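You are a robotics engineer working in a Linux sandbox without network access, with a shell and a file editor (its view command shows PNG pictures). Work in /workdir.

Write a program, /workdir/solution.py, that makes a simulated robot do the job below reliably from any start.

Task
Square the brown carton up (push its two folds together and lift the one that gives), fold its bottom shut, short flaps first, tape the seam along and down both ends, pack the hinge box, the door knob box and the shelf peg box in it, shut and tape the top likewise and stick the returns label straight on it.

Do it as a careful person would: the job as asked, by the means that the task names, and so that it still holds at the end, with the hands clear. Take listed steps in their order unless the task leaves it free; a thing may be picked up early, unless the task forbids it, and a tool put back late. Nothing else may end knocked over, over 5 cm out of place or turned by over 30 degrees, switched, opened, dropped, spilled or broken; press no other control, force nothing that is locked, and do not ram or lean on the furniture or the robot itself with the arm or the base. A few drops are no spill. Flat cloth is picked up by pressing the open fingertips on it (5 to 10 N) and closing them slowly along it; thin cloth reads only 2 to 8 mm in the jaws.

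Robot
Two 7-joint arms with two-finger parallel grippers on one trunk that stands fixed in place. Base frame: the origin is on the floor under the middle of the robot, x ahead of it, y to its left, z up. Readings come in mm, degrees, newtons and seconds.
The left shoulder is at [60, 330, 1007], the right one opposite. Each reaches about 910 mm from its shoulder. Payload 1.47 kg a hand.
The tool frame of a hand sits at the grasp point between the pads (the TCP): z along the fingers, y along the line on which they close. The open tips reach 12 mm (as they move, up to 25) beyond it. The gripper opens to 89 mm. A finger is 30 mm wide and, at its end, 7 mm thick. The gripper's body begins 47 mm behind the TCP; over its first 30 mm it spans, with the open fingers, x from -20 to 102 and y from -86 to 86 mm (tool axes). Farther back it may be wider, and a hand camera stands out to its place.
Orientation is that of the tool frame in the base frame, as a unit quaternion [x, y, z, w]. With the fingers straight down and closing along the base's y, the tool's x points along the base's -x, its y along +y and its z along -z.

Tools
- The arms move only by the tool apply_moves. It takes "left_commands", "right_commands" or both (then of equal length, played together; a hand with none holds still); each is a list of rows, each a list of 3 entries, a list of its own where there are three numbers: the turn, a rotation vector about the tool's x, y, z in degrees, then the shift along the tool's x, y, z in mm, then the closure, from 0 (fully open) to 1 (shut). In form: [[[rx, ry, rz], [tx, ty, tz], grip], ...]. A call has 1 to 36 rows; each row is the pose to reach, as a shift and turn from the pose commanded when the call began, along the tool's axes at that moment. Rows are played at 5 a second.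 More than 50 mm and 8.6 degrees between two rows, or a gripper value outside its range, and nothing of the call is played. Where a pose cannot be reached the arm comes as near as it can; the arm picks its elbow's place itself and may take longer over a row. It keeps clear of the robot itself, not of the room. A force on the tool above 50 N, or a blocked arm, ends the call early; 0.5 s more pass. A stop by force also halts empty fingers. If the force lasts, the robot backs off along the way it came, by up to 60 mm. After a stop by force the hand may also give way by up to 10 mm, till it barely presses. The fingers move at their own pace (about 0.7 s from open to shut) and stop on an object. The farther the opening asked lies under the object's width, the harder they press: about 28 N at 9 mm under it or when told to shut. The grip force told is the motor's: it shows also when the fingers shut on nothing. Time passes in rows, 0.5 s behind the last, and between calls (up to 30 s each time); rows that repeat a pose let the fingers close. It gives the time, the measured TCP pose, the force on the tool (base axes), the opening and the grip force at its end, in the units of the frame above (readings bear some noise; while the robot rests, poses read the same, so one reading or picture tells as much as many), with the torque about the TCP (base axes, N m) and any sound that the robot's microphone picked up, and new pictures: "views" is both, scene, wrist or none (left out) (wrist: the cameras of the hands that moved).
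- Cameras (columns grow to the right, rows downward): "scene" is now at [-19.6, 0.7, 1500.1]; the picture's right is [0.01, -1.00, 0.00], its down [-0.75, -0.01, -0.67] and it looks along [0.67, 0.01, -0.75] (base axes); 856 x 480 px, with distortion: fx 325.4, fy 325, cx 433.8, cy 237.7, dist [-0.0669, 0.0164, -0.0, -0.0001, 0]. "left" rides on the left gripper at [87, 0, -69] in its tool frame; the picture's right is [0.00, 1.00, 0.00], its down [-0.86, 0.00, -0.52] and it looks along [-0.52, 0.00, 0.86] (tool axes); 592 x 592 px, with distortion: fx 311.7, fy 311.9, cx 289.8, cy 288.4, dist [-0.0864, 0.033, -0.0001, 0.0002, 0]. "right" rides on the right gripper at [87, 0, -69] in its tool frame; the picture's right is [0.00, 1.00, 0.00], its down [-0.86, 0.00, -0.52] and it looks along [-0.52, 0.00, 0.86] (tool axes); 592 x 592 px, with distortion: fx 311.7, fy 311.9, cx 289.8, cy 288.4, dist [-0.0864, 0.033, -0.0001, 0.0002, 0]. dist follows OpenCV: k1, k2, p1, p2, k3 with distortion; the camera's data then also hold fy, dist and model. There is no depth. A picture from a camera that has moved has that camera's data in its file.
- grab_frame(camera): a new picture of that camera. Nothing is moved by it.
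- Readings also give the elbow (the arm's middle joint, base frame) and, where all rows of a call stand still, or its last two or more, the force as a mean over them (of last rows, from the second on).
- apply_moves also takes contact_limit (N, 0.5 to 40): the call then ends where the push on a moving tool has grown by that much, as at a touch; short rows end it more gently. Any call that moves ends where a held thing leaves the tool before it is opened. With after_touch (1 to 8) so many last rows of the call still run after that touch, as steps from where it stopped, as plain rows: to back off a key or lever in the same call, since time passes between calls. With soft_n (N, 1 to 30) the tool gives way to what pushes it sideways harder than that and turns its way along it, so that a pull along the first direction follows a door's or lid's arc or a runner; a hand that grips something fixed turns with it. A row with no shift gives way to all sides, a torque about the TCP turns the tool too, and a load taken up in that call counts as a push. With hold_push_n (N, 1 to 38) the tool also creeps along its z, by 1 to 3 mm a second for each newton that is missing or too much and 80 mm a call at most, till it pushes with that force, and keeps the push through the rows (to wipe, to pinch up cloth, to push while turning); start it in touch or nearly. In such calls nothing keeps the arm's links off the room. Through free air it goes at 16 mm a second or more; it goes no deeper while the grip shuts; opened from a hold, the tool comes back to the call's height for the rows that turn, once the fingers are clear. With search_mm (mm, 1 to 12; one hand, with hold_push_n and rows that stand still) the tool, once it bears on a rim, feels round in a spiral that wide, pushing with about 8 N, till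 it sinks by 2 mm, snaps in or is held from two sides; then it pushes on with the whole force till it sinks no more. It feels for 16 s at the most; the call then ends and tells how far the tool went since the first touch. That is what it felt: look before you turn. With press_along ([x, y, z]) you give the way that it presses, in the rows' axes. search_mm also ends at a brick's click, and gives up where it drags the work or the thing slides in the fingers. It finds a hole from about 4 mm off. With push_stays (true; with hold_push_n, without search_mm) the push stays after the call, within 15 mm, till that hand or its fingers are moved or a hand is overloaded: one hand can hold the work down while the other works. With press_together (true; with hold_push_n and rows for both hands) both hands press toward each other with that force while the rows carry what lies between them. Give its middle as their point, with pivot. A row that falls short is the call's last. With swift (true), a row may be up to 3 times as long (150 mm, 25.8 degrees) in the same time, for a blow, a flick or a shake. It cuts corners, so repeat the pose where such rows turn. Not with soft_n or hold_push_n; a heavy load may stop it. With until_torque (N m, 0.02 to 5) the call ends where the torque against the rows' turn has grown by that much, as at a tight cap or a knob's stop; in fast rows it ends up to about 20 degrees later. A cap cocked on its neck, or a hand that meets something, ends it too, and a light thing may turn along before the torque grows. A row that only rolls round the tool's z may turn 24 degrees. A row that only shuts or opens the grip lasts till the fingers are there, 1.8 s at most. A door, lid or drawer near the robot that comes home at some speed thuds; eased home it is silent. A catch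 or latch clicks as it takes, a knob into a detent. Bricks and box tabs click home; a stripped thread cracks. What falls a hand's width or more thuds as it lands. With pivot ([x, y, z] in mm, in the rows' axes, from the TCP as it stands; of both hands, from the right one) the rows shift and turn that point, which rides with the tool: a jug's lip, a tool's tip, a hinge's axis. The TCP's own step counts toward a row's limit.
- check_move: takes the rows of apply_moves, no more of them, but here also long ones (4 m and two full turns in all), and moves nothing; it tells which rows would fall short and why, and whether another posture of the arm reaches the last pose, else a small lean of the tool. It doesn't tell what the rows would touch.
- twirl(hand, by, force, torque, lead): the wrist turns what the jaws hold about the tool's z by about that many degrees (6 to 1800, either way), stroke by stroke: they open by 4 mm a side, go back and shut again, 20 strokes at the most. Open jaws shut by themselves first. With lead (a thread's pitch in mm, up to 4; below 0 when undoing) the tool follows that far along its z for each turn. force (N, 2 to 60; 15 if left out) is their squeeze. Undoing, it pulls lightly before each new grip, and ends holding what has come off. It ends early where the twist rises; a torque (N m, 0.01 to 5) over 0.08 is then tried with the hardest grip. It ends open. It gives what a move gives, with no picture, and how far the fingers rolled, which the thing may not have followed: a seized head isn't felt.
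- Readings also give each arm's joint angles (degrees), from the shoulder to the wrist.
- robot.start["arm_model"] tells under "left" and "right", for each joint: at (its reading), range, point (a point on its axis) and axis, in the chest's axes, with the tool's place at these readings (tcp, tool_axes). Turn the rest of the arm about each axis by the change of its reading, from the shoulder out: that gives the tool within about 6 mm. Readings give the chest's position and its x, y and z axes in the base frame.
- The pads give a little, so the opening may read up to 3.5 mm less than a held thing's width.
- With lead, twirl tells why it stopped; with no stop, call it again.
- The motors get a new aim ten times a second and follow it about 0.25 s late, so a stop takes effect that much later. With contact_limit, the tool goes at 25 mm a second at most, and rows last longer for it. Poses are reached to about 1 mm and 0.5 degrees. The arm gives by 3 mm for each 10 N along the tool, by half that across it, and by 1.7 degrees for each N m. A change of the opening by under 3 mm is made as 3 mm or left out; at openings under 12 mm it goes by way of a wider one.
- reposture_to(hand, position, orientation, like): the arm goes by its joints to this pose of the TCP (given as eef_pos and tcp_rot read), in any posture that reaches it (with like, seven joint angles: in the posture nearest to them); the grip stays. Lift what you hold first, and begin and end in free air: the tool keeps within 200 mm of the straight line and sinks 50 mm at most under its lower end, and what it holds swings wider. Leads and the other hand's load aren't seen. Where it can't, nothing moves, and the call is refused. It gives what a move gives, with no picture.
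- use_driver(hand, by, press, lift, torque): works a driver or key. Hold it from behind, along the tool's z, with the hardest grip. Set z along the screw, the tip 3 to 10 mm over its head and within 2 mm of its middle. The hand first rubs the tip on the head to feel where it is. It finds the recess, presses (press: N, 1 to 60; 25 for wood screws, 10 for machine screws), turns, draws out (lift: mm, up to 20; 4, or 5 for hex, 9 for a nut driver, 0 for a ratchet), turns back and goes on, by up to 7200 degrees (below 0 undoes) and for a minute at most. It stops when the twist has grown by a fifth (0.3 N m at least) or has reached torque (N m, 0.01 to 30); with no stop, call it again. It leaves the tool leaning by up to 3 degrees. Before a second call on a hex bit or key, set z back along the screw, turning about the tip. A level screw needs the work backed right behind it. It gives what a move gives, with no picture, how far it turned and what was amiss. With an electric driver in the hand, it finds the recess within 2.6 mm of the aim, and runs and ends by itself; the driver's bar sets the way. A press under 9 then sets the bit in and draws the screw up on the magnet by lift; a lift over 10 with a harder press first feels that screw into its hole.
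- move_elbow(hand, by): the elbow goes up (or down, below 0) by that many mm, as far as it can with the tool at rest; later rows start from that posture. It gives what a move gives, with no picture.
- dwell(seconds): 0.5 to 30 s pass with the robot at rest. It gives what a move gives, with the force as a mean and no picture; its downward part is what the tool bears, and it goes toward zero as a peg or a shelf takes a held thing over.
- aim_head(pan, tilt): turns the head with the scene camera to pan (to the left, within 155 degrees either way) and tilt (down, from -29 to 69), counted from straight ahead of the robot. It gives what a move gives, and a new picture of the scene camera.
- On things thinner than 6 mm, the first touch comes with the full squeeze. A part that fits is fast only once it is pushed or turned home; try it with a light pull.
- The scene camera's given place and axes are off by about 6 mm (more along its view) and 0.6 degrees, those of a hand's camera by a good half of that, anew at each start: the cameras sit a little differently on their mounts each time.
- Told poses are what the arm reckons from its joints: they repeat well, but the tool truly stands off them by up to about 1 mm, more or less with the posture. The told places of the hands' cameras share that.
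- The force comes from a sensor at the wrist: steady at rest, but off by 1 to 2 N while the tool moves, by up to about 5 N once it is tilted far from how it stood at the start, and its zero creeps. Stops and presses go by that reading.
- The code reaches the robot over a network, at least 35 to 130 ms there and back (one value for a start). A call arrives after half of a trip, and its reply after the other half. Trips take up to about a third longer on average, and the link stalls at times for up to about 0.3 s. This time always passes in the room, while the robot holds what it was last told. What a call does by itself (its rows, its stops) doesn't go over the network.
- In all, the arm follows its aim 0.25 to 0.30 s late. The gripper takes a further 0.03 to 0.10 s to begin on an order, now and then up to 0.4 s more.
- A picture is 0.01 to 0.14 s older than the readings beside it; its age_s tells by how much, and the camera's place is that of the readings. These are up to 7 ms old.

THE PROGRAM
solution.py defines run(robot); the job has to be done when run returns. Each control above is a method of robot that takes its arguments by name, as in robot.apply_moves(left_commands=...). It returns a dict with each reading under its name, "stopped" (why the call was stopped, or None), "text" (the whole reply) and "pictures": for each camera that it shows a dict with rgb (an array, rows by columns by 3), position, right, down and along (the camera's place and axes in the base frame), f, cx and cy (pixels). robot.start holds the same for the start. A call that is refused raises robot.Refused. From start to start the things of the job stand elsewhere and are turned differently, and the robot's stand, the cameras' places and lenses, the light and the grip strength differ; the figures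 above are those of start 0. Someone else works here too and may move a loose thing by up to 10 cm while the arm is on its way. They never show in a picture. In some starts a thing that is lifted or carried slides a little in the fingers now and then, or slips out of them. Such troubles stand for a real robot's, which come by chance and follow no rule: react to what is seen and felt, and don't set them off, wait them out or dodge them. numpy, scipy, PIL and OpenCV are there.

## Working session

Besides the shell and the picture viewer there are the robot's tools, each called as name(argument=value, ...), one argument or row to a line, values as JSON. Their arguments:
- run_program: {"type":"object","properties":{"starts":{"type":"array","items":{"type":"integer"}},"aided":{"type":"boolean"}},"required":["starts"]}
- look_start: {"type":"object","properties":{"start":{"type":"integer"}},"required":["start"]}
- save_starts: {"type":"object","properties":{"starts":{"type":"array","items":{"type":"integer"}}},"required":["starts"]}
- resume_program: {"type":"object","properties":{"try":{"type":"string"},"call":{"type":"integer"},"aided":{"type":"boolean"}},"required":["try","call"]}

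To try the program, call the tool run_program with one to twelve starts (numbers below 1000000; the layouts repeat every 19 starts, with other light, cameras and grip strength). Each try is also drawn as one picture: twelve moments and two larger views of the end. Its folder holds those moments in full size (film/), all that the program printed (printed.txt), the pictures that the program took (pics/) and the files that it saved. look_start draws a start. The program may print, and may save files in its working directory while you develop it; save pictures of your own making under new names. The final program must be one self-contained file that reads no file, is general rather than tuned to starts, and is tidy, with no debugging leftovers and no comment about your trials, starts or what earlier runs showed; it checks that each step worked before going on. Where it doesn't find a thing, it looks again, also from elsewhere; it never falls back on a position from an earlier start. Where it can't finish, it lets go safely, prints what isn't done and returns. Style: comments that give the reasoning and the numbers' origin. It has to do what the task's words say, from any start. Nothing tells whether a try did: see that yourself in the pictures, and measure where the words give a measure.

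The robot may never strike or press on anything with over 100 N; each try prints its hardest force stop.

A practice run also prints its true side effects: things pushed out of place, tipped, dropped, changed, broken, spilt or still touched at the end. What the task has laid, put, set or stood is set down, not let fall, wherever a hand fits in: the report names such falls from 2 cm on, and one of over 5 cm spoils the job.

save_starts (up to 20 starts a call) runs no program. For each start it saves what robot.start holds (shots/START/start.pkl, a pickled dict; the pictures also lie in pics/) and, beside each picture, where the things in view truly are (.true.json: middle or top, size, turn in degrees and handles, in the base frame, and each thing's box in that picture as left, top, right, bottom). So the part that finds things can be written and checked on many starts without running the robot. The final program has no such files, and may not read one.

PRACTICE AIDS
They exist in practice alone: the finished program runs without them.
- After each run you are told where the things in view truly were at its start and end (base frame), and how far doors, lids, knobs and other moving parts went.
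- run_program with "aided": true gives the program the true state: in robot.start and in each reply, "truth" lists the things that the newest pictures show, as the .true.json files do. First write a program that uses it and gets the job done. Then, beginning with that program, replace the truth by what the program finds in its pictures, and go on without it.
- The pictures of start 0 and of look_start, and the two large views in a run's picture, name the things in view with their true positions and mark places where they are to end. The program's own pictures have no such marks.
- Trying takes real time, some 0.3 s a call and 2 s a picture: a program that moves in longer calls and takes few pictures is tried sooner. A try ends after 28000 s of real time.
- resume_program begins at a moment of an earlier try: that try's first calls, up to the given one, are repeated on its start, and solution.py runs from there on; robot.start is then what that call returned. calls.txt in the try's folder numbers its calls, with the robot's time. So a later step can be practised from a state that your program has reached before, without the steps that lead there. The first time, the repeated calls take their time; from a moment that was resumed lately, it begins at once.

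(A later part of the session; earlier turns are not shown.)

run_program(
  starts=[1,3,4,6,7,9,10,11,12,13,15,18],
  aided=true,
)

```text
start 1: the program ran to its end; ended at 1322 s after 742 calls; force stops 0; side effects: none; picture: runs/063_start1/film.png
truly, at the start (base frame, mm): brown carton middle [684.0, -223.0, 722.0], turned -96.0 degrees; hinge box middle [562.0, 168.0, 738.0], turned -79.0 degrees; brown carton inside top [640.0, -219.0, 798.0], turned -96.0 degrees; door knob box middle [530.0, -119.0, 739.0], turned 173.0 degrees; shelf peg box middle [670.0, 206.0, 735.0], turned 4.0 degrees; returns label middle [699.0, 101.0, 795.0], turned -105.0 degrees; brown carton back bottom flap middle [581.0, -364.0, 731.0], turned to 0.0 degrees (shut 90.0, open 0.0); brown carton front bottom flap middle [596.0, -215.0, 722.0], turned to 0.0 degrees (shut 90.0, open 0.0); brown carton left bottom flap middle [603.0, -180.0, 728.0], turned to 0.0 degrees (shut 90.0, open 0.0); label feeder middle [724.0, 94.0, 757.0], turned -105.0 degrees; brown carton right bottom flap middle [582.0, -399.0, 724.0], turned to -0.0 degrees (shut 90.0, open 0.0)
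truly, at the end (base frame, mm): brown carton middle [560.0, -236.0, 772.0], turned 141.0 degrees; returns label middle [585.0, -201.0, 825.0], turned -129.0 degrees; brown carton front top flap middle [583.0, -207.0, 823.0], turned to 90.3 degrees (shut 90.0, open 0.0); brown carton left top flap middle [662.0, -222.0, 819.0], turned to 90.3 degrees (shut 90.0, open 0.0); brown carton right top flap middle [548.0, -128.0, 819.0], turned to 90.0 degrees (shut 90.0, open 0.0); brown carton right wall middle [518.0, -105.0, 772.0], turned to 87.7 degrees (shut 90.0, open 0.0)
truly, parts that move: brown carton back bottom flap turns from 90 (shut) to 0 (open) degrees: 0 at the start, -7.5 to 90.4 on the way, 90 at the end; brown carton front bottom flap turns from 90 (shut) to 0 (open) degrees: 0 at the start, -0.8 to 90.4 on the way, 90.1 at the end; brown carton left bottom flap turns from 90 (shut) to 0 (open) degrees: 0 at the start, 0 to 164.2 on the way, 89.7 at the end; brown carton right bottom flap turns from 90 (shut) to 0 (open) degrees: -0 at the start, -0 to 169 on the way, 89.7 at the end; brown carton back wall turns from 90 (shut) to 0 (open) degrees: 178 at the start, 45 to 178 on the way, 92.3 at the end; brown carton back top flap turns from 90 (shut) to 0 (open) degrees: 0 at the start, -47.2 to 90.3 on the way, 90.3 at the end; brown carton left wall turns from 90 (shut) to 0 (open) degrees: 2 at the start, 2 to 135 on the way, 87.7 at the end; brown carton front top flap turns from 90 (shut) to 0 (open) degrees: 0 at the start, -45.2 to 90.3 on the way, 90.3 at the end

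start 3: the program ran to its end; ended at 1575 s after 856 calls; force stops 0; side effects: none; picture: runs/063_start3/film.png
truly, at the start (base frame, mm): brown carton middle [660.0, -213.0, 722.0], turned -90.0 degrees; hinge box middle [632.0, 4.0, 738.0], turned -158.0 degrees; brown carton inside top [615.0, -213.0, 798.0], turned -90.0 degrees; door knob box middle [641.0, 107.0, 739.0], turned -49.0 degrees; shelf peg box middle [813.0, 167.0, 735.0], turned 23.0 degrees; returns label middle [840.0, 49.0, 795.0], turned -86.0 degrees; brown carton left bottom flap middle [575.0, -179.0, 728.0], turned to 0.0 degrees (shut 90.0, open 0.0); brown carton front bottom flap middle [571.0, -214.0, 722.0], turned to 0.0 degrees (shut 90.0, open 0.0); brown carton back bottom flap middle [572.0, -364.0, 731.0], turned to 0.0 degrees (shut 90.0, open 0.0); brown carton left wall middle [660.0, -178.0, 728.0], turned to 2.0 degrees (shut 90.0, open 0.0); brown carton back wall middle [661.0, -363.0, 731.0], turned to 178.0 degrees (shut 90.0, open 0.0)
truly, at the end (base frame, mm): brown carton middle [589.0, -234.0, 772.0], turned 140.0 degrees; returns label middle [612.0, -199.0, 825.0], turned -131.0 degrees; brown carton front top flap middle [614.0, -205.0, 823.0], turned to 90.3 degrees (shut 90.0, open 0.0); brown carton right top flap middle [581.0, -125.0, 819.0], turned to 90.9 degrees (shut 90.0, open 0.0); brown carton left top flap middle [692.0, -222.0, 819.0], turned to 90.7 degrees (shut 90.0, open 0.0); brown carton right wall middle [551.0, -101.0, 772.0], turned to 87.5 degrees (shut 90.0, open 0.0)
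truly, parts that move: brown carton left bottom flap turns from 90 (shut) to 0 (open) degrees: 0 at the start, -0.5 to 168.7 on the way, 89.7 at the end; brown carton front bottom flap turns from 90 (shut) to 0 (open) degrees: 0 at the start, -0.8 to 90.4 on the way, 90.1 at the end; brown carton back bottom flap turns from 90 (shut) to 0 (open) degrees: 0 at the start, -7.6 to 90.3 on the way, 90.1 at the end; brown carton left wall turns from 90 (shut) to 0 (open) degrees: 2 at the start, 2 to 135 on the way, 87.5 at the end; brown carton back wall turns from 90 (shut) to 0 (open) degrees: 178 at the start, 45 to 178 on the way, 92.5 at the end; brown carton back top flap turns from 90 (shut) to 0 (open) degrees: 0 at the start, -45.7 to 90.4 on the way, 90.3 at the end; brown carton front top flap turns from 90 (shut) to 0 (open) degrees: 0 at the start, -44.7 to 90.4 on the way, 90.3 at the end; brown carton left top flap turns from 90 (shut) to 0 (open) degrees: 0 at the start, -1.3 to 167.7 on the way, 90.7 at the end

start 4: the program ran to its end; ended at 1009 s after 545 calls; force stops 0; side effects: none; picture: runs/063_start4/film.png
truly, at the start (base frame, mm): brown carton middle [638.0, 4.0, 722.0], turned -79.0 degrees; hinge box middle [469.0, 190.0, 738.0], turned 71.0 degrees; brown carton inside top [594.0, -4.0, 798.0], turned -79.0 degrees; door knob box middle [567.0, 163.0, 739.0], turned -3.0 degrees; shelf peg box middle [533.0, 310.0, 735.0], turned 56.0 degrees; returns label middle [703.0, 215.0, 795.0], turned -92.0 degrees; brown carton back bottom flap middle [579.0, -160.0, 731.0], turned to 0.0 degrees (shut 90.0, open 0.0); brown carton front bottom flap middle [550.0, -13.0, 722.0], turned to 0.0 degrees (shut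 90.0, open 0.0); brown carton back wall middle [666.0, -143.0, 731.0], turned to 178.0 degrees (shut 90.0, open 0.0); brown carton left bottom flap middle [547.0, 23.0, 728.0], turned to 0.0 degrees (shut 90.0, open 0.0); brown carton left wall middle [631.0, 39.0, 728.0], turned to 2.0 degrees (shut 90.0, open 0.0); brown carton back top flap middle [753.0, -126.0, 731.0], turned to 0.0 degrees (shut 90.0, open 0.0); brown carton front top flap middle [725.0, 21.0, 722.0], turned to 0.0 degrees (shut 90.0, open 0.0); brown carton left top flap middle [714.0, 55.0, 728.0], turned to 0.0 degrees (shut 90.0, open 0.0); label feeder middle [729.0, 214.0, 757.0], turned -92.0 degrees; red tape gun middle [612.0, -456.0, 749.0], turned 10.0 degrees
truly, at the end (base frame, mm): brown carton middle [563.0, -232.0, 772.0], turned 142.0 degrees; returns label middle [587.0, -197.0, 825.0], turned -129.0 degrees; brown carton front top flap middle [587.0, -202.0, 823.0], turned to 90.3 degrees (shut 90.0, open 0.0); brown carton right top flap middle [552.0, -123.0, 819.0], turned to 90.2 degrees (shut 90.0, open 0.0); red tape gun middle [612.0, -463.0, 749.0], turned 10.0 degrees; brown carton left top flap middle [665.0, -217.0, 819.0], turned to 90.1 degrees (shut 90.0, open 0.0); brown carton right wall middle [521.0, -100.0, 772.0], turned to 87.5 degrees (shut 90.0, open 0.0)
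truly, parts that move: brown carton back bottom flap turns from 90 (shut) to 0 (open) degrees: 0 at the start, -7.3 to 90.4 on the way, 90 at the end; brown carton front bottom flap turns from 90 (shut) to 0 (open) degrees: 0 at the start, -10.7 to 90.4 on the way, 90.1 at the end; brown carton back wall turns from 90 (shut) to 0 (open) degrees: 178 at the start, 45 to 178 on the way, 92.5 at the end; brown carton left bottom flap turns from 90 (shut) to 0 (open) degrees: 0 at the start, -0.6 to 163.6 on the way, 89.7 at the end; brown carton left wall turns from 90 (shut) to 0 (open) degrees: 2 at the start, 2 to 135 on the way, 87.5 at the end; brown carton back top flap turns from 90 (shut) to 0 (open) degrees: 0 at the start, -46.1 to 90.3 on the way, 90.3 at the end; brown carton front top flap turns from 90 (shut) to 0 (open) degrees: 0 at the start, -45.3 to 90.3 on the way, 90.3 at the end; brown carton left top flap turns from 90 (shut) to 0 (open) degrees: 0 at the start, -1.4 to 168.2 on the way, 90.1 at the end

start 6: the program ran to its end; ended at 1637 s after 889 calls; force stops 1, the hardest at 50 N; side effects: none; picture: runs/063_start6/film.png
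truly, at the start (base frame, mm): brown carton middle [578.0, -105.0, 722.0], turned -90.0 degrees; hinge box middle [466.0, 127.0, 738.0], turned 111.0 degrees; brown carton inside top [533.0, -105.0, 798.0], turned -90.0 degrees; door knob box middle [574.0, 126.0, 739.0], turned -176.0 degrees; shelf peg box middle [590.0, 293.0, 735.0], turned -9.0 degrees; returns label middle [703.0, 130.0, 795.0], turned -90.0 degrees; brown carton front bottom flap middle [489.0, -105.0, 722.0], turned to 0.0 degrees (shut 90.0, open 0.0); brown carton left bottom flap middle [493.0, -70.0, 728.0], turned to 0.0 degrees (shut 90.0, open 0.0); brown carton back bottom flap middle [489.0, -255.0, 731.0], turned to 0.0 degrees (shut 90.0, open 0.0); brown carton left wall middle [578.0, -70.0, 728.0], turned to 2.0 degrees (shut 90.0, open 0.0); brown carton back wall middle [578.0, -255.0, 731.0], turned to 178.0 degrees (shut 90.0, open 0.0); label feeder middle [729.0, 130.0, 757.0], turned -90.0 degrees; brown carton left top flap middle [663.0, -70.0, 728.0], turned to 0.0 degrees (shut 90.0, open 0.0); brown carton front top flap middle [667.0, -105.0, 722.0], turned to 0.0 degrees (shut 90.0, open 0.0); brown carton back top flap middle [667.0, -255.0, 731.0], turned to 0.0 degrees (shut 90.0, open 0.0)
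truly, at the end (base frame, mm): brown carton middle [560.0, -232.0, 772.0], turned 142.0 degrees; returns label middle [585.0, -197.0, 825.0], turned -129.0 degrees; brown carton front top flap middle [584.0, -202.0, 823.0], turned to 90.3 degrees (shut 90.0, open 0.0); brown carton right top flap middle [548.0, -123.0, 819.0], turned to 90.0 degrees (shut 90.0, open 0.0); brown carton left top flap middle [662.0, -216.0, 819.0], turned to 90.0 degrees (shut 90.0, open 0.0); red tape gun middle [615.0, -524.0, 749.0], turned 6.0 degrees; brown carton right wall middle [517.0, -101.0, 772.0], turned to 87.6 degrees (shut 90.0, open 0.0)
truly, parts that move: brown carton front bottom flap turns from 90 (shut) to 0 (open) degrees: 0 at the start, 0 to 90.3 on the way, 90 at the end; brown carton left bottom flap turns from 90 (shut) to 0 (open) degrees: 0 at the start, -0.2 to 165.1 on the way, 89.7 at the end; brown carton back bottom flap turns from 90 (shut) to 0 (open) degrees: 0 at the start, -7.1 to 90.4 on the way, 90 at the end; brown carton left wall turns from 90 (shut) to 0 (open) degrees: 2 at the start, 2 to 135 on the way, 87.6 at the end; brown carton back wall turns from 90 (shut) to 0 (open) degrees: 178 at the start, 45 to 178 on the way, 92.4 at the end; brown carton left top flap turns from 90 (shut) to 0 (open) degrees: 0 at the start, -1.4 to 167.5 on the way, 90 at the end; brown carton front top flap turns from 90 (shut) to 0 (open) degrees: 0 at the start, -45.3 to 90.3 on the way, 90.3 at the end; brown carton back top flap turns from 90 (shut) to 0 (open) degrees: 0 at the start, -48.1 to 90.3 on the way, 90.3 at the end

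start 7: the program ran to its end; ended at 1127 s after 624 calls; force stops 0; side effects: none; picture: runs/063_start7/film.png
truly, at the start (base frame, mm): brown carton middle [620.0, -138.0, 722.0], turned -66.0 degrees; hinge box middle [517.0, 65.0, 738.0], turned 7.0 degrees; brown carton inside top [580.0, -156.0, 798.0], turned -66.0 degrees; door knob box middle [642.0, 78.0, 739.0], turned -41.0 degrees; shelf peg box middle [503.0, 158.0, 735.0], turned -90.0 degrees; returns label middle [748.0, 106.0, 795.0], turned -95.0 degrees; brown carton left bottom flap middle [529.0, -141.0, 728.0], turned to 0.0 degrees (shut 90.0, open 0.0); brown carton front bottom flap middle [539.0, -175.0, 722.0], turned to 0.0 degrees (shut 90.0, open 0.0); brown carton left wall middle [606.0, -106.0, 728.0], turned to 2.0 degrees (shut 90.0, open 0.0); brown carton back bottom flap middle [601.0, -311.0, 731.0], turned to 0.0 degrees (shut 90.0, open 0.0); brown carton back wall middle [682.0, -275.0, 731.0], turned to 178.0 degrees (shut 90.0, open 0.0); brown carton left top flap middle [684.0, -72.0, 728.0], turned to 0.0 degrees (shut 90.0, open 0.0); brown carton front top flap middle [702.0, -102.0, 722.0], turned to 0.0 degrees (shut 90.0, open 0.0); brown carton back top flap middle [763.0, -239.0, 731.0], turned to 0.0 degrees (shut 90.0, open 0.0)
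truly, at the end (base frame, mm): brown carton middle [560.0, -230.0, 772.0], turned 140.0 degrees; returns label middle [587.0, -197.0, 825.0], turned -130.0 degrees; brown carton front top flap middle [584.0, -201.0, 823.0], turned to 90.3 degrees (shut 90.0, open 0.0); brown carton right top flap middle [551.0, -121.0, 819.0], turned to 90.0 degrees (shut 90.0, open 0.0); brown carton left top flap middle [662.0, -217.0, 819.0], turned to 90.1 degrees (shut 90.0, open 0.0); brown carton right wall middle [520.0, -98.0, 772.0], turned to 87.5 degrees (shut 90.0, open 0.0)
truly, parts that move: brown carton left bottom flap turns from 90 (shut) to 0 (open) degrees: 0 at the start, -0.6 to 164.3 on the way, 89.7 at the end; brown carton front bottom flap turns from 90 (shut) to 0 (open) degrees: 0 at the start, -0.6 to 90.3 on the way, 90.1 at the end; brown carton left wall turns from 90 (shut) to 0 (open) degrees: 2 at the start, 2 to 135 on the way, 87.5 at the end; brown carton back bottom flap turns from 90 (shut) to 0 (open) degrees: 0 at the start, -7.3 to 90.3 on the way, 90.1 at the end; brown carton back wall turns from 90 (shut) to 0 (open) degrees: 178 at the start, 45 to 178 on the way, 92.5 at the end; brown carton left top flap turns from 90 (shut) to 0 (open) degrees: 0 at the start, -1.3 to 167.8 on the way, 90.1 at the end; brown carton front top flap turns from 90 (shut) to 0 (open) degrees: 0 at the start, -45 to 90.3 on the way, 90.3 at the end; brown carton back top flap turns from 90 (shut) to 0 (open) degrees: 0 at the start, -47.8 to 90.3 on the way, 90.3 at the end

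start 9: the program ran to its end; ended at 1036 s after 568 calls; force stops 0; side effects: none; picture: runs/063_start9/film.png
truly, at the start (base frame, mm): hinge box middle [748.0, 225.0, 738.0], turned 97.0 degrees; brown carton inside top [617.0, -179.0, 798.0], turned -89.0 degrees; door knob box middle [597.0, 112.0, 739.0], turned 162.0 degrees; shelf peg box middle [572.0, 270.0, 735.0], turned -103.0 degrees; returns label middle [792.0, 65.0, 795.0], turned -80.0 degrees; brown carton front bottom flap middle [572.0, -179.0, 722.0], turned to 0.0 degrees (shut 90.0, open 0.0); brown carton left bottom flap middle [576.0, -144.0, 728.0], turned to 0.0 degrees (shut 90.0, open 0.0); brown carton back bottom flap middle [574.0, -329.0, 731.0], turned to 0.0 degrees (shut 90.0, open 0.0); brown carton left wall middle [661.0, -143.0, 728.0], turned to 2.0 degrees (shut 90.0, open 0.0); brown carton back wall middle [663.0, -328.0, 731.0], turned to 178.0 degrees (shut 90.0, open 0.0); brown carton left top flap middle [746.0, -142.0, 728.0], turned to 0.0 degrees (shut 90.0, open 0.0); brown carton front top flap middle [750.0, -177.0, 722.0], turned to 0.0 degrees (shut 90.0, open 0.0); brown carton back top flap middle [751.0, -327.0, 731.0], turned to 0.0 degrees (shut 90.0, open 0.0); scaled cartridge middle [698.0, 810.0, 757.0], turned -90.0 degrees; new cartridge middle [698.0, 900.0, 757.0], turned -90.0 degrees; red tape gun middle [712.0, -556.0, 749.0], turned 10.0 degrees
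truly, at the end (base frame, mm): brown carton middle [543.0, -227.0, 772.0], turned 140.0 degrees; returns label middle [567.0, -191.0, 825.0], turned -130.0 degrees; brown carton front top flap middle [567.0, -197.0, 823.0], turned to 90.3 degrees (shut 90.0, open 0.0); brown carton right top flap middle [534.0, -117.0, 819.0], turned to 90.0 degrees (shut 90.0, open 0.0); brown carton left top flap middle [645.0, -214.0, 819.0], turned to 90.0 degrees (shut 90.0, open 0.0); brown carton right wall middle [504.0, -94.0, 772.0], turned to 87.5 degrees (shut 90.0, open 0.0); brown carton back top flap middle [612.0, -134.0, 823.0], turned to 90.3 degrees (shut 90.0, open 0.0)
truly, parts that move: brown carton front bottom flap turns from 90 (shut) to 0 (open) degrees: 0 at the start, 0 to 90.4 on the way, 90.1 at the end; brown carton left bottom flap turns from 90 (shut) to 0 (open) degrees: 0 at the start, -0.1 to 164 on the way, 89.7 at the end; brown carton back bottom flap turns from 90 (shut) to 0 (open) degrees: 0 at the start, -6.7 to 90.4 on the way, 90 at the end; brown carton left wall turns from 90 (shut) to 0 (open) degrees: 2 at the start, 2 to 135 on the way, 87.5 at the end; brown carton back wall turns from 90 (shut) to 0 (open) degrees: 178 at the start, 45 to 178 on the way, 92.5 at the end; brown carton left top flap turns from 90 (shut) to 0 (open) degrees: 0 at the start, -1.9 to 167.8 on the way, 90 at the end; brown carton front top flap turns from 90 (shut) to 0 (open) degrees: 0 at the start, -45.3 to 90.3 on the way, 90.3 at the end; brown carton back top flap turns from 90 (shut) to 0 (open) degrees: 0 at the start, -45.9 to 90.3 on the way, 90.3 at the end

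start 10: the program ran to its end; ended at 473 s after 282 calls; force stops 0; side effects: returns gun was pushed out of place; picture: runs/063_start10/film.png
truly, at the start (base frame, mm): brown carton middle [645.0, -277.0, 722.0], turned -66.0 degrees; hinge box middle [531.0, -59.0, 738.0], turned 81.0 degrees; brown carton inside top [604.0, -295.0, 798.0], turned -66.0 degrees; door knob box middle [700.0, -18.0, 739.0], turned 169.0 degrees; shelf peg box middle [538.0, 71.0, 735.0], turned 124.0 degrees; returns label middle [787.0, -72.0, 795.0], turned -91.0 degrees; brown carton left bottom flap middle [553.0, -280.0, 728.0], turned to 0.0 degrees (shut 90.0, open 0.0); brown carton front bottom flap middle [564.0, -314.0, 722.0], turned to 0.0 degrees (shut 90.0, open 0.0); brown carton left wall middle [631.0, -245.0, 728.0], turned to 2.0 degrees (shut 90.0, open 0.0); brown carton back bottom flap middle [625.0, -450.0, 731.0], turned to 0.0 degrees (shut 90.0, open 0.0); brown carton back wall middle [706.0, -414.0, 731.0], turned to 178.0 degrees (shut 90.0, open 0.0); brown carton left top flap middle [708.0, -210.0, 728.0], turned to 0.0 degrees (shut 90.0, open 0.0)
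truly, at the end (base frame, mm): brown carton middle [687.0, -449.0, 722.0], turned -72.0 degrees; hinge box middle [653.0, 104.0, 738.0], turned 79.0 degrees; brown carton inside top [645.0, -463.0, 799.0], turned -72.0 degrees; door knob box middle [734.0, 196.0, 739.0], turned 168.0 degrees; shelf peg box middle [526.0, 142.0, 735.0], turned 124.0 degrees; returns label middle [787.0, -72.0, 795.0], turned -91.0 degrees; red tape gun middle [673.0, -774.0, 749.0], turned -8.0 degrees; brown carton right wall middle [745.0, -625.0, 724.0], turned to 2.0 degrees (shut 90.0, open 0.0); brown carton left wall middle [676.0, -416.0, 728.0], turned to 2.0 degrees (shut 90.0, open 0.0); brown carton back wall middle [734.0, -592.0, 731.0], turned to 178.0 degrees (shut 90.0, open 0.0); brown carton left bottom flap middle [595.0, -442.0, 728.0], turned to 0.1 degrees (shut 90.0, open 0.0); brown carton right top flap middle [826.0, -598.0, 724.0], turned to 0.0 degrees (shut 90.0, open 0.0); brown carton left top flap middle [757.0, -389.0, 728.0], turned to 0.1 degrees (shut 90.0, open 0.0); brown carton back bottom flap middle [650.0, -619.0, 731.0], turned to 0.1 degrees (shut 90.0, open 0.0); brown carton back top flap middle [819.0, -564.0, 731.0], turned to 0.0 degrees (shut 90.0, open 0.0); brown carton front bottom flap middle [603.0, -477.0, 722.0], turned to -0.0 degrees (shut 90.0, open 0.0)
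truly, parts that move: brown carton left bottom flap turns from 90 (shut) to 0 (open) degrees: 0 at the start, 0 to 0.1 on the way, 0.1 at the end; brown carton front bottom flap turns from 90 (shut) to 0 (open) degrees: 0 at the start, 0 to 0 on the way, -0 at the end; brown carton left wall turns from 90 (shut) to 0 (open) degrees: 2 at the start, 2 to 2 on the way, 2 at the end; brown carton back bottom flap turns from 90 (shut) to 0 (open) degrees: 0 at the start, 0 to 0.1 on the way, 0.1 at the end; brown carton back wall turns from 90 (shut) to 0 (open) degrees: 178 at the start, 178 to 178 on the way, 178 at the end; brown carton left top flap turns from 90 (shut) to 0 (open) degrees: 0 at the start, 0 to 0.1 on the way, 0.1 at the end; brown carton back top flap turns from 90 (shut) to 0 (open) degrees: 0 at the start, 0 to 0 on the way, 0 at the end; brown carton front top flap turns from 90 (shut) to 0 (open) degrees: 0 at the start, 0 to 0.1 on the way, 0 at the end

start 11: the program ran to its end; ended at 1123 s after 599 calls; force stops 0; side effects: none; picture: runs/063_start11/film.png
truly, at the start (base frame, mm): brown carton middle [557.0, -220.0, 722.0], turned -84.0 degrees; hinge box middle [489.0, 16.0, 738.0], turned 78.0 degrees; brown carton inside top [513.0, -225.0, 798.0], turned -84.0 degrees; door knob box middle [589.0, -8.0, 739.0], turned 6.0 degrees; shelf peg box middle [745.0, -73.0, 735.0], turned 0.0 degrees; returns label middle [709.0, 54.0, 795.0], turned -88.0 degrees; brown carton back bottom flap middle [486.0, -379.0, 731.0], turned to 0.0 degrees (shut 90.0, open 0.0); brown carton front bottom flap middle [469.0, -230.0, 722.0], turned to 0.0 degrees (shut 90.0, open 0.0); brown carton left bottom flap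 middle [469.0, -194.0, 728.0], turned to 0.0 degrees (shut 90.0, open 0.0); brown carton back wall middle [574.0, -369.0, 731.0], turned to 178.0 degrees (shut 90.0, open 0.0); brown carton left wall middle [553.0, -185.0, 728.0], turned to 2.0 degrees (shut 90.0, open 0.0); brown carton back top flap middle [663.0, -359.0, 731.0], turned to 0.0 degrees (shut 90.0, open 0.0); brown carton front top flap middle [646.0, -210.0, 722.0], turned to 0.0 degrees (shut 90.0, open 0.0); brown carton left top flap middle [638.0, -175.0, 728.0], turned to 0.0 degrees (shut 90.0, open 0.0)
truly, at the end (base frame, mm): brown carton middle [558.0, -244.0, 772.0], turned 140.0 degrees; returns label middle [583.0, -207.0, 825.0], turned -130.0 degrees; brown carton front top flap middle [582.0, -214.0, 823.0], turned to 90.3 degrees (shut 90.0, open 0.0); brown carton left top flap middle [660.0, -230.0, 818.0], turned to 91.6 degrees (shut 90.0, open 0.0); brown carton right top flap middle [548.0, -134.0, 819.0], turned to 90.1 degrees (shut 90.0, open 0.0); brown carton back top flap middle [627.0, -151.0, 823.0], turned to 90.3 degrees (shut 90.0, open 0.0); brown carton right wall middle [518.0, -111.0, 772.0], turned to 87.7 degrees (shut 90.0, open 0.0)
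truly, parts that move: brown carton back bottom flap turns from 90 (shut) to 0 (open) degrees: 0 at the start, -7.1 to 90.3 on the way, 90.1 at the end; brown carton front bottom flap turns from 90 (shut) to 0 (open) degrees: 0 at the start, -0.3 to 90.4 on the way, 90.1 at the end; brown carton left bottom flap turns from 90 (shut) to 0 (open) degrees: 0 at the start, -0.2 to 165 on the way, 89.7 at the end; brown carton back wall turns from 90 (shut) to 0 (open) degrees: 178 at the start, 45 to 178 on the way, 92.3 at the end; brown carton left wall turns from 90 (shut) to 0 (open) degrees: 2 at the start, 2 to 135 on the way, 87.7 at the end; brown carton back top flap turns from 90 (shut) to 0 (open) degrees: 0 at the start, -46.5 to 90.4 on the way, 90.3 at the end; brown carton front top flap turns from 90 (shut) to 0 (open) degrees: 0 at the start, -45 to 90.4 on the way, 90.3 at the end; brown carton left top flap turns from 90 (shut) to 0 (open) degrees: 0 at the start, -1.4 to 168.5 on the way, 91.6 at the end

start 12: the program ran to its end; ended at 1358 s after 760 calls; force stops 0; side effects: none; picture: runs/063_start12/film.png
truly, at the start (base frame, mm): brown carton middle [624.0, -149.0, 722.0], turned -87.0 degrees; hinge box middle [648.0, 111.0, 738.0], turned -74.0 degrees; brown carton inside top [579.0, -151.0, 798.0], turned -87.0 degrees; door knob box middle [533.0, 207.0, 739.0], turned 151.0 degrees; shelf peg box middle [677.0, 303.0, 735.0], turned -70.0 degrees; returns label middle [764.0, 102.0, 795.0], turned -111.0 degrees; brown carton left bottom flap middle [537.0, -118.0, 728.0], turned to 0.0 degrees (shut 90.0, open 0.0); brown carton front bottom flap middle [535.0, -153.0, 722.0], turned to 0.0 degrees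 (shut 90.0, open 0.0); brown carton back bottom flap middle [542.0, -303.0, 731.0], turned to 0.0 degrees (shut 90.0, open 0.0); brown carton left wall middle [622.0, -114.0, 728.0], turned to 2.0 degrees (shut 90.0, open 0.0); brown carton back wall middle [630.0, -299.0, 731.0], turned to 178.0 degrees (shut 90.0, open 0.0); brown carton left top flap middle [707.0, -110.0, 728.0], turned to 0.0 degrees (shut 90.0, open 0.0); brown carton front top flap middle [712.0, -145.0, 722.0], turned to 0.0 degrees (shut 90.0, open 0.0)
truly, at the end (base frame, mm): brown carton middle [555.0, -230.0, 772.0], turned 142.0 degrees; returns label middle [581.0, -196.0, 825.0], turned -129.0 degrees; brown carton front top flap middle [579.0, -200.0, 823.0], turned to 90.3 degrees (shut 90.0, open 0.0); brown carton right top flap middle [544.0, -122.0, 819.0], turned to 90.0 degrees (shut 90.0, open 0.0); brown carton left top flap middle [658.0, -215.0, 819.0], turned to 90.0 degrees (shut 90.0, open 0.0); brown carton right wall middle [513.0, -99.0, 772.0], turned to 88.5 degrees (shut 90.0, open 0.0)
truly, parts that move: brown carton left bottom flap turns from 90 (shut) to 0 (open) degrees: 0 at the start, -0.1 to 165.4 on the way, 89.7 at the end; brown carton front bottom flap turns from 90 (shut) to 0 (open) degrees: 0 at the start, -0.6 to 90.4 on the way, 90 at the end; brown carton back bottom flap turns from 90 (shut) to 0 (open) degrees: 0 at the start, -7 to 90.4 on the way, 90 at the end; brown carton left wall turns from 90 (shut) to 0 (open) degrees: 2 at the start, 2 to 135 on the way, 88.5 at the end; brown carton back wall turns from 90 (shut) to 0 (open) degrees: 178 at the start, 45 to 178 on the way, 91.5 at the end; brown carton left top flap turns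 from 90 (shut) to 0 (open) degrees: 0 at the start, -1.3 to 168.3 on the way, 90 at the end; brown carton front top flap turns from 90 (shut) to 0 (open) degrees: 0 at the start, -45.9 to 90.3 on the way, 90.3 at the end; brown carton back top flap turns from 90 (shut) to 0 (open) degrees: 0 at the start, -49.4 to 90.3 on the way, 90.3 at the end

start 13: the program ran to its end; ended at 402 s after 232 calls; force stops 0; side effects: returns gun was pushed out of place; picture: runs/063_start13/film.png
truly, at the start (base frame, mm): brown carton middle [534.0, -228.0, 722.0], turned -65.0 degrees; hinge box middle [549.0, -6.0, 738.0], turned -105.0 degrees; brown carton inside top [494.0, -247.0, 798.0], turned -65.0 degrees; door knob box middle [715.0, 141.0, 739.0], turned 173.0 degrees; shelf peg box middle [451.0, 109.0, 735.0], turned 72.0 degrees; returns label middle [723.0, 14.0, 795.0], turned -90.0 degrees; brown carton left bottom flap middle [442.0, -232.0, 728.0], turned to 0.0 degrees (shut 90.0, open 0.0); brown carton front bottom flap middle [453.0, -266.0, 722.0], turned to 0.0 degrees (shut 90.0, open 0.0); brown carton left wall middle [519.0, -196.0, 728.0], turned to 2.0 degrees (shut 90.0, open 0.0); brown carton back bottom flap middle [517.0, -401.0, 731.0], turned to 0.0 degrees (shut 90.0, open 0.0); brown carton back wall middle [597.0, -364.0, 731.0], turned to 178.0 degrees (shut 90.0, open 0.0); brown carton left top flap middle [596.0, -160.0, 728.0], turned to 0.0 degrees (shut 90.0, open 0.0); brown carton front top flap middle [614.0, -190.0, 722.0], turned to 0.0 degrees (shut 90.0, open 0.0); brown carton back top flap middle [678.0, -326.0, 731.0], turned to 0.0 degrees (shut 90.0, open 0.0); label feeder middle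 [749.0, 14.0, 757.0], turned -90.0 degrees; red tape gun middle [612.0, -606.0, 749.0], turned 10.0 degrees
truly, at the end (base frame, mm): brown carton middle [545.0, -441.0, 722.0], turned -53.0 degrees; hinge box middle [584.0, 135.0, 738.0], turned -102.0 degrees; brown carton inside top [510.0, -468.0, 798.0], turned -53.0 degrees; door knob box middle [715.0, 141.0, 739.0], turned 173.0 degrees; shelf peg box middle [451.0, 109.0, 735.0], turned 72.0 degrees; returns label middle [723.0, 14.0, 795.0], turned -90.0 degrees; brown carton left bottom flap middle [454.0, -462.0, 749.0], turned to 0.2 degrees (shut 90.0, open 0.0); brown carton left wall middle [521.0, -410.0, 749.0], turned to 18.6 degrees (shut 90.0, open 0.0); brown carton left top flap middle [589.0, -359.0, 749.0], turned to 0.5 degrees (shut 90.0, open 0.0); brown carton front bottom flap middle [474.0, -495.0, 722.0], turned to 0.8 degrees (shut 90.0, open 0.0); brown carton back bottom flap middle [561.0, -608.0, 774.0], turned to -0.4 degrees (shut 90.0, open 0.0); brown carton back wall middle [631.0, -554.0, 773.0], turned to 161.4 degrees (shut 90.0, open 0.0); brown carton front top flap middle [616.0, -388.0, 722.0], turned to 0.3 degrees (shut 90.0, open 0.0); brown carton back top flap middle [702.0, -501.0, 774.0], turned to -0.4 degrees (shut 90.0, open 0.0)
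truly, parts that move: brown carton left bottom flap turns from 90 (shut) to 0 (open) degrees: 0 at the start, -0.1 to 0.2 on the way, 0.2 at the end; brown carton front bottom flap turns from 90 (shut) to 0 (open) degrees: 0 at the start, 0 to 0.8 on the way, 0.8 at the end; brown carton left wall turns from 90 (shut) to 0 (open) degrees: 2 at the start, 2 to 57.4 on the way, 18.6 at the end; brown carton back bottom flap turns from 90 (shut) to 0 (open) degrees: 0 at the start, -0.5 to 0.1 on the way, -0.4 at the end; brown carton back wall turns from 90 (shut) to 0 (open) degrees: 178 at the start, 122.6 to 178 on the way, 161.4 at the end; brown carton left top flap turns from 90 (shut) to 0 (open) degrees: 0 at the start, 0 to 0.5 on the way, 0.5 at the end; brown carton front top flap turns from 90 (shut) to 0 (open) degrees: 0 at the start, 0 to 0.3 on the way, 0.3 at the end; brown carton back top flap turns from 90 (shut) to 0 (open) degrees: 0 at the start, -0.4 to 0.1 on the way, -0.4 at the end

start 15: the program ran to its end; ended at 1180 s after 690 calls; force stops 0; side effects: none; picture: runs/063_start15/film.png
truly, at the start (base frame, mm): brown carton middle [625.0, -217.0, 722.0], turned -87.0 degrees; hinge box middle [535.0, 29.0, 738.0], turned -89.0 degrees; brown carton inside top [581.0, -219.0, 798.0], turned -87.0 degrees; door knob box middle [569.0, 175.0, 739.0], turned -37.0 degrees; shelf peg box middle [736.0, 162.0, 735.0], turned -1.0 degrees; returns label middle [660.0, 10.0, 795.0], turned -76.0 degrees; brown carton left bottom flap middle [539.0, -186.0, 728.0], turned to 0.0 degrees (shut 90.0, open 0.0); brown carton front bottom flap middle [536.0, -221.0, 722.0], turned to 0.0 degrees (shut 90.0, open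 0.0); brown carton back bottom flap middle [544.0, -371.0, 731.0], turned to 0.0 degrees (shut 90.0, open 0.0); brown carton left wall middle [623.0, -182.0, 728.0], turned to 2.0 degrees (shut 90.0, open 0.0); brown carton back wall middle [632.0, -367.0, 731.0], turned to 178.0 degrees (shut 90.0, open 0.0); brown carton left top flap middle [708.0, -178.0, 728.0], turned to 0.0 degrees (shut 90.0, open 0.0); brown carton front top flap middle [714.0, -213.0, 722.0], turned to 0.0 degrees (shut 90.0, open 0.0); label feeder middle [686.0, 16.0, 757.0], turned -76.0 degrees; brown carton back top flap middle [721.0, -362.0, 731.0], turned to 0.0 degrees (shut 90.0, open 0.0)
truly, at the end (base frame, mm): brown carton middle [561.0, -320.0, 846.0], turned -27.0 degrees; hinge box middle [631.0, 257.0, 738.0], turned -89.0 degrees; brown carton inside top [596.0, -252.0, 891.0], turned -27.0 degrees; door knob box middle [569.0, 175.0, 739.0], turned -37.0 degrees; shelf peg box middle [736.0, 162.0, 735.0], turned -1.0 degrees; returns label middle [660.0, 10.0, 795.0], turned -76.0 degrees; brown carton front bottom flap middle [578.0, -286.0, 897.0], turned to 89.8 degrees (shut 90.0, open 0.0); brown carton left bottom flap middle [532.0, -221.0, 893.0], turned to 90.0 degrees (shut 90.0, open 0.0); brown carton right bottom flap middle [665.0, -285.0, 893.0], turned to 90.8 degrees (shut 90.0, open 0.0); brown carton back bottom flap middle [619.0, -220.0, 897.0], turned to 90.3 degrees (shut 90.0, open 0.0); brown carton left wall middle [499.0, -202.0, 846.0], turned to 87.4 degrees (shut 90.0, open 0.0); brown carton right wall middle [698.0, -304.0, 846.0], turned to 87.4 degrees (shut 90.0, open 0.0); brown carton front top flap middle [561.0, -319.0, 758.0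], turned to 1.2 degrees (shut 90.0, open 0.0); brown carton back wall middle [636.0, -186.0, 846.0], turned to 92.6 degrees (shut 90.0, open 0.0); brown carton left top flap middle [498.0, -202.0, 762.0], turned to -1.1 degrees (shut 90.0, open 0.0)
truly, parts that move: brown carton left bottom flap turns from 90 (shut) to 0 (open) degrees: 0 at the start, -1 to 164.9 on the way, 90 at the end; brown carton front bottom flap turns from 90 (shut) to 0 (open) degrees: 0 at the start, 0 to 90.1 on the way, 89.8 at the end; brown carton back bottom flap turns from 90 (shut) to 0 (open) degrees: 0 at the start, -7 to 90.4 on the way, 90.3 at the end; brown carton left wall turns from 90 (shut) to 0 (open) degrees: 2 at the start, 2 to 135 on the way, 87.4 at the end; brown carton back wall turns from 90 (shut) to 0 (open) degrees: 178 at the start, 45 to 178 on the way, 92.6 at the end; brown carton left top flap turns from 90 (shut) to 0 (open) degrees: 0 at the start, -1.3 to 0 on the way, -1.1 at the end; brown carton front top flap turns from 90 (shut) to 0 (open) degrees: 0 at the start, -1.4 to 4.3 on the way, 1.2 at the end; brown carton back top flap turns from 90 (shut) to 0 (open) degrees: 0 at the start, -2.2 to 2.9 on the way, 1.4 at the end

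start 18: the program ran to its end; ended at 374 s after 227 calls; force stops 0; side effects: none; picture: runs/063_start18/film.png
truly, at the start (base frame, mm): brown carton middle [562.0, -214.0, 722.0], turned -14.0 degrees; hinge box middle [460.0, 155.0, 738.0], turned 104.0 degrees; brown carton inside top [552.0, -257.0, 798.0], turned -14.0 degrees; door knob box middle [577.0, 75.0, 739.0], turned 14.0 degrees; shelf peg box middle [631.0, 291.0, 735.0], turned 123.0 degrees; returns label middle [694.0, 58.0, 795.0], turned -114.0 degrees; brown carton left bottom flap middle [508.0, -288.0, 728.0], turned to 0.0 degrees (shut 90.0, open 0.0); brown carton front bottom flap middle [541.0, -300.0, 722.0], turned to 0.0 degrees (shut 90.0, open 0.0); brown carton left wall middle [528.0, -205.0, 728.0], turned to 2.0 degrees (shut 90.0, open 0.0); label feeder middle [718.0, 48.0, 757.0], turned -114.0 degrees; brown carton left top flap middle [549.0, -123.0, 728.0], turned to 0.0 degrees (shut 90.0, open 0.0); brown carton front top flap middle [584.0, -128.0, 722.0], turned to 0.0 degrees (shut 90.0, open 0.0); brown carton back bottom flap middle [686.0, -336.0, 731.0], turned to 0.0 degrees (shut 90.0, open 0.0); brown carton back wall middle [708.0, -250.0, 731.0], turned to 178.0 degrees (shut 90.0, open 0.0); red tape gun middle [612.0, -506.0, 749.0], turned 10.0 degrees; brown carton back top flap middle [729.0, -164.0, 731.0], turned to 0.0 degrees (shut 90.0, open 0.0)
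truly, at the end (base frame, mm): brown carton middle [715.0, -303.0, 722.0], turned -48.0 degrees; hinge box middle [460.0, 155.0, 738.0], turned 104.0 degrees; brown carton inside top [682.0, -333.0, 798.0], turned -48.0 degrees; door knob box middle [578.0, 146.0, 739.0], turned 12.0 degrees; shelf peg box middle [631.0, 291.0, 735.0], turned 123.0 degrees; returns label middle [694.0, 58.0, 795.0], turned -114.0 degrees; brown carton back bottom flap middle [728.0, -450.0, 819.0], turned to 0.1 degrees (shut 90.0, open 0.0); brown carton left bottom flap middle [617.0, -321.0, 772.0], turned to 0.0 degrees (shut 90.0, open 0.0); brown carton back wall middle [794.0, -391.0, 819.0], turned to 141.6 degrees (shut 90.0, open 0.0); brown carton left wall middle [680.0, -265.0, 772.0], turned to 38.4 degrees (shut 90.0, open 0.0); brown carton front bottom flap middle [649.0, -363.0, 722.0], turned to 0.0 degrees (shut 90.0, open 0.0); red tape gun middle [610.0, -518.0, 749.0], turned 0.0 degrees; brown carton right bottom flap middle [766.0, -486.0, 769.0], turned to -0.0 degrees (shut 90.0, open 0.0); brown carton left top flap middle [743.0, -208.0, 772.0], turned to 0.0 degrees (shut 90.0, open 0.0); brown carton back top flap middle [860.0, -331.0, 819.0], turned to 0.0 degrees (shut 90.0, open 0.0); brown carton front top flap middle [781.0, -244.0, 722.0], turned to 0.0 degrees (shut 90.0, open 0.0)
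truly, parts that move: brown carton left bottom flap turns from 90 (shut) to 0 (open) degrees: 0 at the start, 0 to 0 on the way, 0 at the end; brown carton front bottom flap turns from 90 (shut) to 0 (open) degrees: 0 at the start, 0 to 0 on the way, 0 at the end; brown carton left wall turns from 90 (shut) to 0 (open) degrees: 2 at the start, 2 to 96.4 on the way, 38.4 at the end; brown carton left top flap turns from 90 (shut) to 0 (open) degrees: 0 at the start, 0 to 0 on the way, 0 at the end; brown carton front top flap turns from 90 (shut) to 0 (open) degrees: 0 at the start, 0 to 0 on the way, 0 at the end; brown carton back bottom flap turns from 90 (shut) to 0 (open) degrees: 0 at the start, 0 to 0.1 on the way, 0.1 at the end; brown carton back wall turns from 90 (shut) to 0 (open) degrees: 178 at the start, 83.6 to 178 on the way, 141.6 at the end; brown carton back top flap turns from 90 (shut) to 0 (open) degrees: 0 at the start, 0 to 0 on the way, 0 at the end
```

```bash
cd /workdir && for s in 10 13 18 15; do echo "== $s"; grep -vE "xxxx|found" runs/063_start$s/log.txt | sed 's/  */ /g;s/\[ /[/g' | cut -c1-220; cat runs/063_start$s/printed.txt | tail -5; done
```

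```text
== 10
 sites [626 -308 -70] [605 -170 -80] [545 -242 -35] [554 -130 0]
[1] #23 STOP #36 stopped in row 5 (left hand): the held thing left the tool; the 
 #36 heard: thud
 trouble #36 [648. 99. 917.] [452. -420. 1128.] Trouble in clearing room for the carton: the left hand lost what it carried
 stock #55 [572 -687 10]0.86 [650 104 -99]0.59 [697 -18 -13]0.45 [536 70 -56]0.88
[1] #55 again #64 green m=0.38 [697.1 -20.2 -10.3] moved 1
[2] #93 drag #98 card [674. -345. -66.]->[626. -308. -70.]
 see #135 m=0.73 [653 -357 -70 3] d=84/1 err [-1.6 -1.6 0.4] th=nan z=722 tilt=0
 trouble #135 [450. 149. 1130.] [450. -420. 1130.] Trouble in squaring the carton up: the carton has not opened
 stock #158 [571 -695 0]0.88 [651 105 -99]0.59 [733 194 -10]0.67 [525 141 -57]0.91
[2] #158 hops #164+2 l [39 -30 -28 137 58 45 -79] -> [66 -16 -36 105 -7 82 -107] strain 101.6
 trouble #171 [604. -229. 746.] [748. -621. 758.] Trouble in squaring the carton up: the fingertips did not reach the bench
 stock #190 [564 -700 0]0.87 [651 104 -99]0.57 [734 194 -11]0.56 [525 141 -57]0.90
[2] #190 hops #196+2 l [45 -32 -33 138 55 42 -77] -> [76 -18 -44 105 -11 82 -105] strain 239.4
 trouble #208 [634. -318. 742.] [729. -587. 886.] Trouble in squaring the carton up: the left hand fell short of its aim
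 hops #214+2 l [136 58 -119 137 48 28 -99] -> [137 44 -129 126 39 50 -10] strain 7.3
 stock #234 [578 -775 -7]0.94 [651 105 -98]0.56 [734 193 -11]0.54 [525 141 -57]0.93
[2] #234 see #239 m=0.79 [686 -451 -72 1] d=99/-2 err [-1.2 -1.9 0.5] th=nan z=722 tilt=0
 hops #240+4 l [10 2 -19 115 -108 -67 84] -> [75 -18 -43 105 -11 82 -104] strain 280.7
 trouble #247 [633. -313. 744.] [766. -715. 759.] Trouble in squaring the carton up: the fingertips did not reach the bench
 stock #270 [577 -776 -8]0.93 [651 104 -99]0.58 [734 194 -11]0.57 [525 141 -57]0.90
[2] #270 hops #276+2 l [40 -30 -31 138 64 45 -84] -> [36 -13 -11 105 0 81 -114] strain 263.2
 trouble #281 [633. -312. 744.] [765. -714. 762.] TROUBLE the fingertips did not reach the bench
end wall 546
== 13
 sites [565 -296 -58] [593 -170 -80] [605 -218 -35] [566 -154 0]
[1] #19 [2] #38 see #64 m=0.69 [586 -334 -65 3] d=79/0 err [-3.5 3.2 0.2] th=2 z=722 tilt=0
 trouble #64 [450. 150. 1130.] [451. -421. 1129.] Trouble in squaring the carton up: the carton has not opened
 stock #87 [528 -667 -2]0.80 [585 134 -100]0.70 [716 140 -8]0.68 [451 109 -108]0.93
[2] #87 see #117 m=0.69 [637 -453 -69 3] d=81/-4 err [-3.7 5.1 0.3] th=2 z=722 tilt=0
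 trouble #117 [449. 149. 1129.] [451. -421. 1130.] Trouble in squaring the carton up: the carton has not opened
 stock #138 [555 -777 -8]0.94 [585 134 -100]0.70 [716 140 -8]0.67 [451 109 -108]0.91
[2] #138 hops #144+1 l [38 -29 -31 136 63 51 -82] -> [2 -13 18 105 7 81 -114] strain 225.5
 trouble #150 [584. -326. 744.] [734. -721. 760.] Trouble in squaring the carton up: the fingertips did not reach the bench
 stock #173 [551 -779 -11]0.92 [585 135 -101]0.73 [715 140 -8]0.65 [452 109 -108]0.90
[2] #173 hops #179+2 l [36 -28 -30 136 64 52 -83] -> [-22 -16 38 105 13 82 -119] strain 335.6
 trouble #191 [595. -346. 743.] [724. -703. 810.] Trouble in squaring the carton up: the left hand fell short of its aim
Trouble in letting go: the right hand fell short of its aim
[2] #195 see #200 m=0.79 [621 -439 -67 1] d=28/2 err [-1.6 0.9 0.5] th=2 z=722 tilt=0
 hops #201+1 l [92 -78 -63 136 -29 42 -130] -> [81 -20 -47 105 -14 82 -93] strain 249.4
 trouble #212 [584. -359. 741.] [714. -669. 872.] Trouble in squaring the carton up: the left hand fell short of its aim
 #215 heard: thud
 stock #232 [550 -779 -11]0.93 [585 134 -100]0.70 [716 140 -8]0.69 [451 109 -108]0.92
Not done: squaring the carton up; standing it up; setting its walls square; turning the carton to shut its bottom; folding the bottom's short flaps; shutting and taping the bottom; turning it over; spreading its flaps; p
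end wall 487
== 18
 sites [600 -185 -52] [593 -170 -80] [605 -170 -35] [578 -130 0]
[1] #19 [2] #38 drag #44 card [635. -233. -14.]->[600. -185. -52.]
 see #79 m=0.62 [637 -224 -47 4] d=80/2 err [-4. 2.7 0.6] th=nan z=722 tilt=0
 trouble #79 [450. 149. 1130.] [451. -420. 1130.] Trouble in squaring the carton up: the carton has not opened
 stock #102 [522 -532 1]0.89 [460 155 -76]0.61 [578 146 -168]0.74 [631 292 -56]0.78
[2] #102 STOP #120 stopped in row 6 (right hand): the arm was blocked (hand on some
 trouble #120 [582. -163. 745.] [834. -446. 884.] Trouble in squaring the carton up: stopped in row 6 (right hand): the arm was blocked (hand on something outside); the commanded pose is now the measured one
 stock #140 [517 -534 0]0.88 [460 155 -76]0.60 [578 146 -168]0.75 [631 292 -56]0.78
[2] #140 see #145 m=0.83 [716 -304 -47 38] d=105/0 err [1.1 -0.8 0.9] th=nan z=722 tilt=0
[3] #145 hops #146+4 l [38 -30 -24 136 49 40 -70] -> [8 -14 32 127 -75 63 34] strain 141.2
 trouble #152 [598. -393. 911.] [450. -420. 1130.] Trouble in standing it up: the left hand fell short of its aim
 stock #171 [517 -534 0]0.88 [460 155 -76]0.64 [578 146 -168]0.75 [631 292 -55]0.79
[3] #171 hops #181+4 l [-45 -2 36 118 -106 -61 81] -> [7 -14 34 127 -74 63 34] strain 140.2
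 trouble #187 [599. -392. 905.] [450. -419. 1130.] Trouble in standing it up: the left hand fell short of its aim
 stock #210 [517 -534 0]0.89 [459 155 -76]0.63 [578 146 -167]0.74 [631 292 -55]0.78
[3] #210 hops #216+4 l [-34 -2 25 118 -106 -61 81] -> [3 -14 37 127 -74 63 34] strain 140.5
 trouble #222 [597. -394. 913.] [451. -421. 1130.] Trouble in standing it up: the left hand fell short of its aim
Trouble in letting go: the left hand fell short of its aim
[3] #225 trouble #226 [591. -383. 1001.] [456. -421. 1130.] TROUBLE the left hand fell short of its aim
end wall 431
== 15
 sites [591 -315 -88] [557 -206 -80] [581 -254 -35] [554 -178 0]
[1] #15 drag #18 blue [533. 31. -89.]->[521. 67. -89.]
 again #36 blue m=0.45 [523.3 59.8 -89. ] moved 8
[2] #52 drag #57 card [626. -291. -87.]->[591. -315. -88.]
[3] #94 [4] #113 [5] #130 [6] #148 see #172 m=0.55 [577 -255 -40 88 95 93 3 -3] d=3/-0 err [0.9 3. 0. ] th=89 [89, 91, 0, 0] z=846 tilt=90
[7] #172 STOP #208 stopped in row 4 (right hand): the held thing left the tool; the
 trouble #208 [517. -205. 932.] [604. -636. 891.] Trouble in shutting and taping the bottom: the right hand lost what it carried
 stock #231 [545 -624 -1]0.78 [632 256 -92]0.57 [569 174 -37]0.79 [735 161 -181]0.95
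[7] #231 see #236 m=0.71 [582 -250 -33 88 99 85 55 56] d=4/-2 err [-0.9 1.7 -1.3] th=88 [89, 90, 53, 51] z=846 tilt=90
 see #252 m=0.55 [582 -250 -31 88 97 85 88 90] d=1/-2 err [-2.1 1.5 0.5] th=88 [90, 90, 90, 87] z=846 tilt=90
 trouble #309 [593. -169. 920.] [358. -110. 1008.] Trouble in shutting and taping the bottom: the right hand fell short of its aim
 gun end #316 slid [3.3 1.4 3.4 2.7 -0.8 3.9]
 stock #344 [576 -641 10]0.82 [632 256 -92]0.56 [569 174 -37]0.81 [735 161 -181]0.95
[7] #344 STOP #397 stopped in row 2 (left hand): the held thing left the tool; the 
 trouble #425 [594. -175. 920.] [348. -114. 1006.] Trouble in shutting and taping the bottom: the right hand fell short of its aim
 gun end #432 slid [-9.9 1.5 11.1 -2. -1.2 2.8]
 stock #460 [573 -650 10]0.81 [632 257 -92]0.59 [569 174 -37]0.78 [735 161 -181]0.95
[7] #460 see #481 m=0.52 [589 -255 -28 87 98 97 90 76] d=7/-3 err [-2.2 1.5 0.7] th=88 [90, 90, 90, 89] z=846 tilt=90
 STOP #513 stopped in row 2 (left hand): the held thing left the tool; the 
 trouble #542 [595. -174. 920.] [354. -128. 1007.] Trouble in shutting and taping the bottom: the right hand fell short of its aim
 gun end #549 slid [-6.9 0.9 6.3 -0.7 -0.5 0.3]
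 stock #577 [573 -653 9]0.84 [632 256 -92]0.59 [569 173 -37]0.75 [735 161 -181]0.95
[7] #577 see #598 m=0.51 [592 -256 -28 88 97 96 88 82] d=6/-3 err [-2.2 1. 0.2] th=87 [90, 90, 90, 89] z=846 tilt=90
 STOP #627 stopped in row 2 (left hand): the held thing left the tool; the 
 trouble #655 [596. -175. 920.] [355. -127. 1006.] Trouble in shutting and taping the bottom: the right hand fell short of its aim
 stock #690 [572 -660 9]0.84 [632 256 -92]0.58 [569 174 -37]0.76 [735 161 -181]0.95
Not done: shutting and taping the bottom; turning it over; spreading its flaps; packing the hinge box; packing the door knob box; packing the shelf peg box; turning the carton to shut its top; folding the top's short fla
end wall 1826
```

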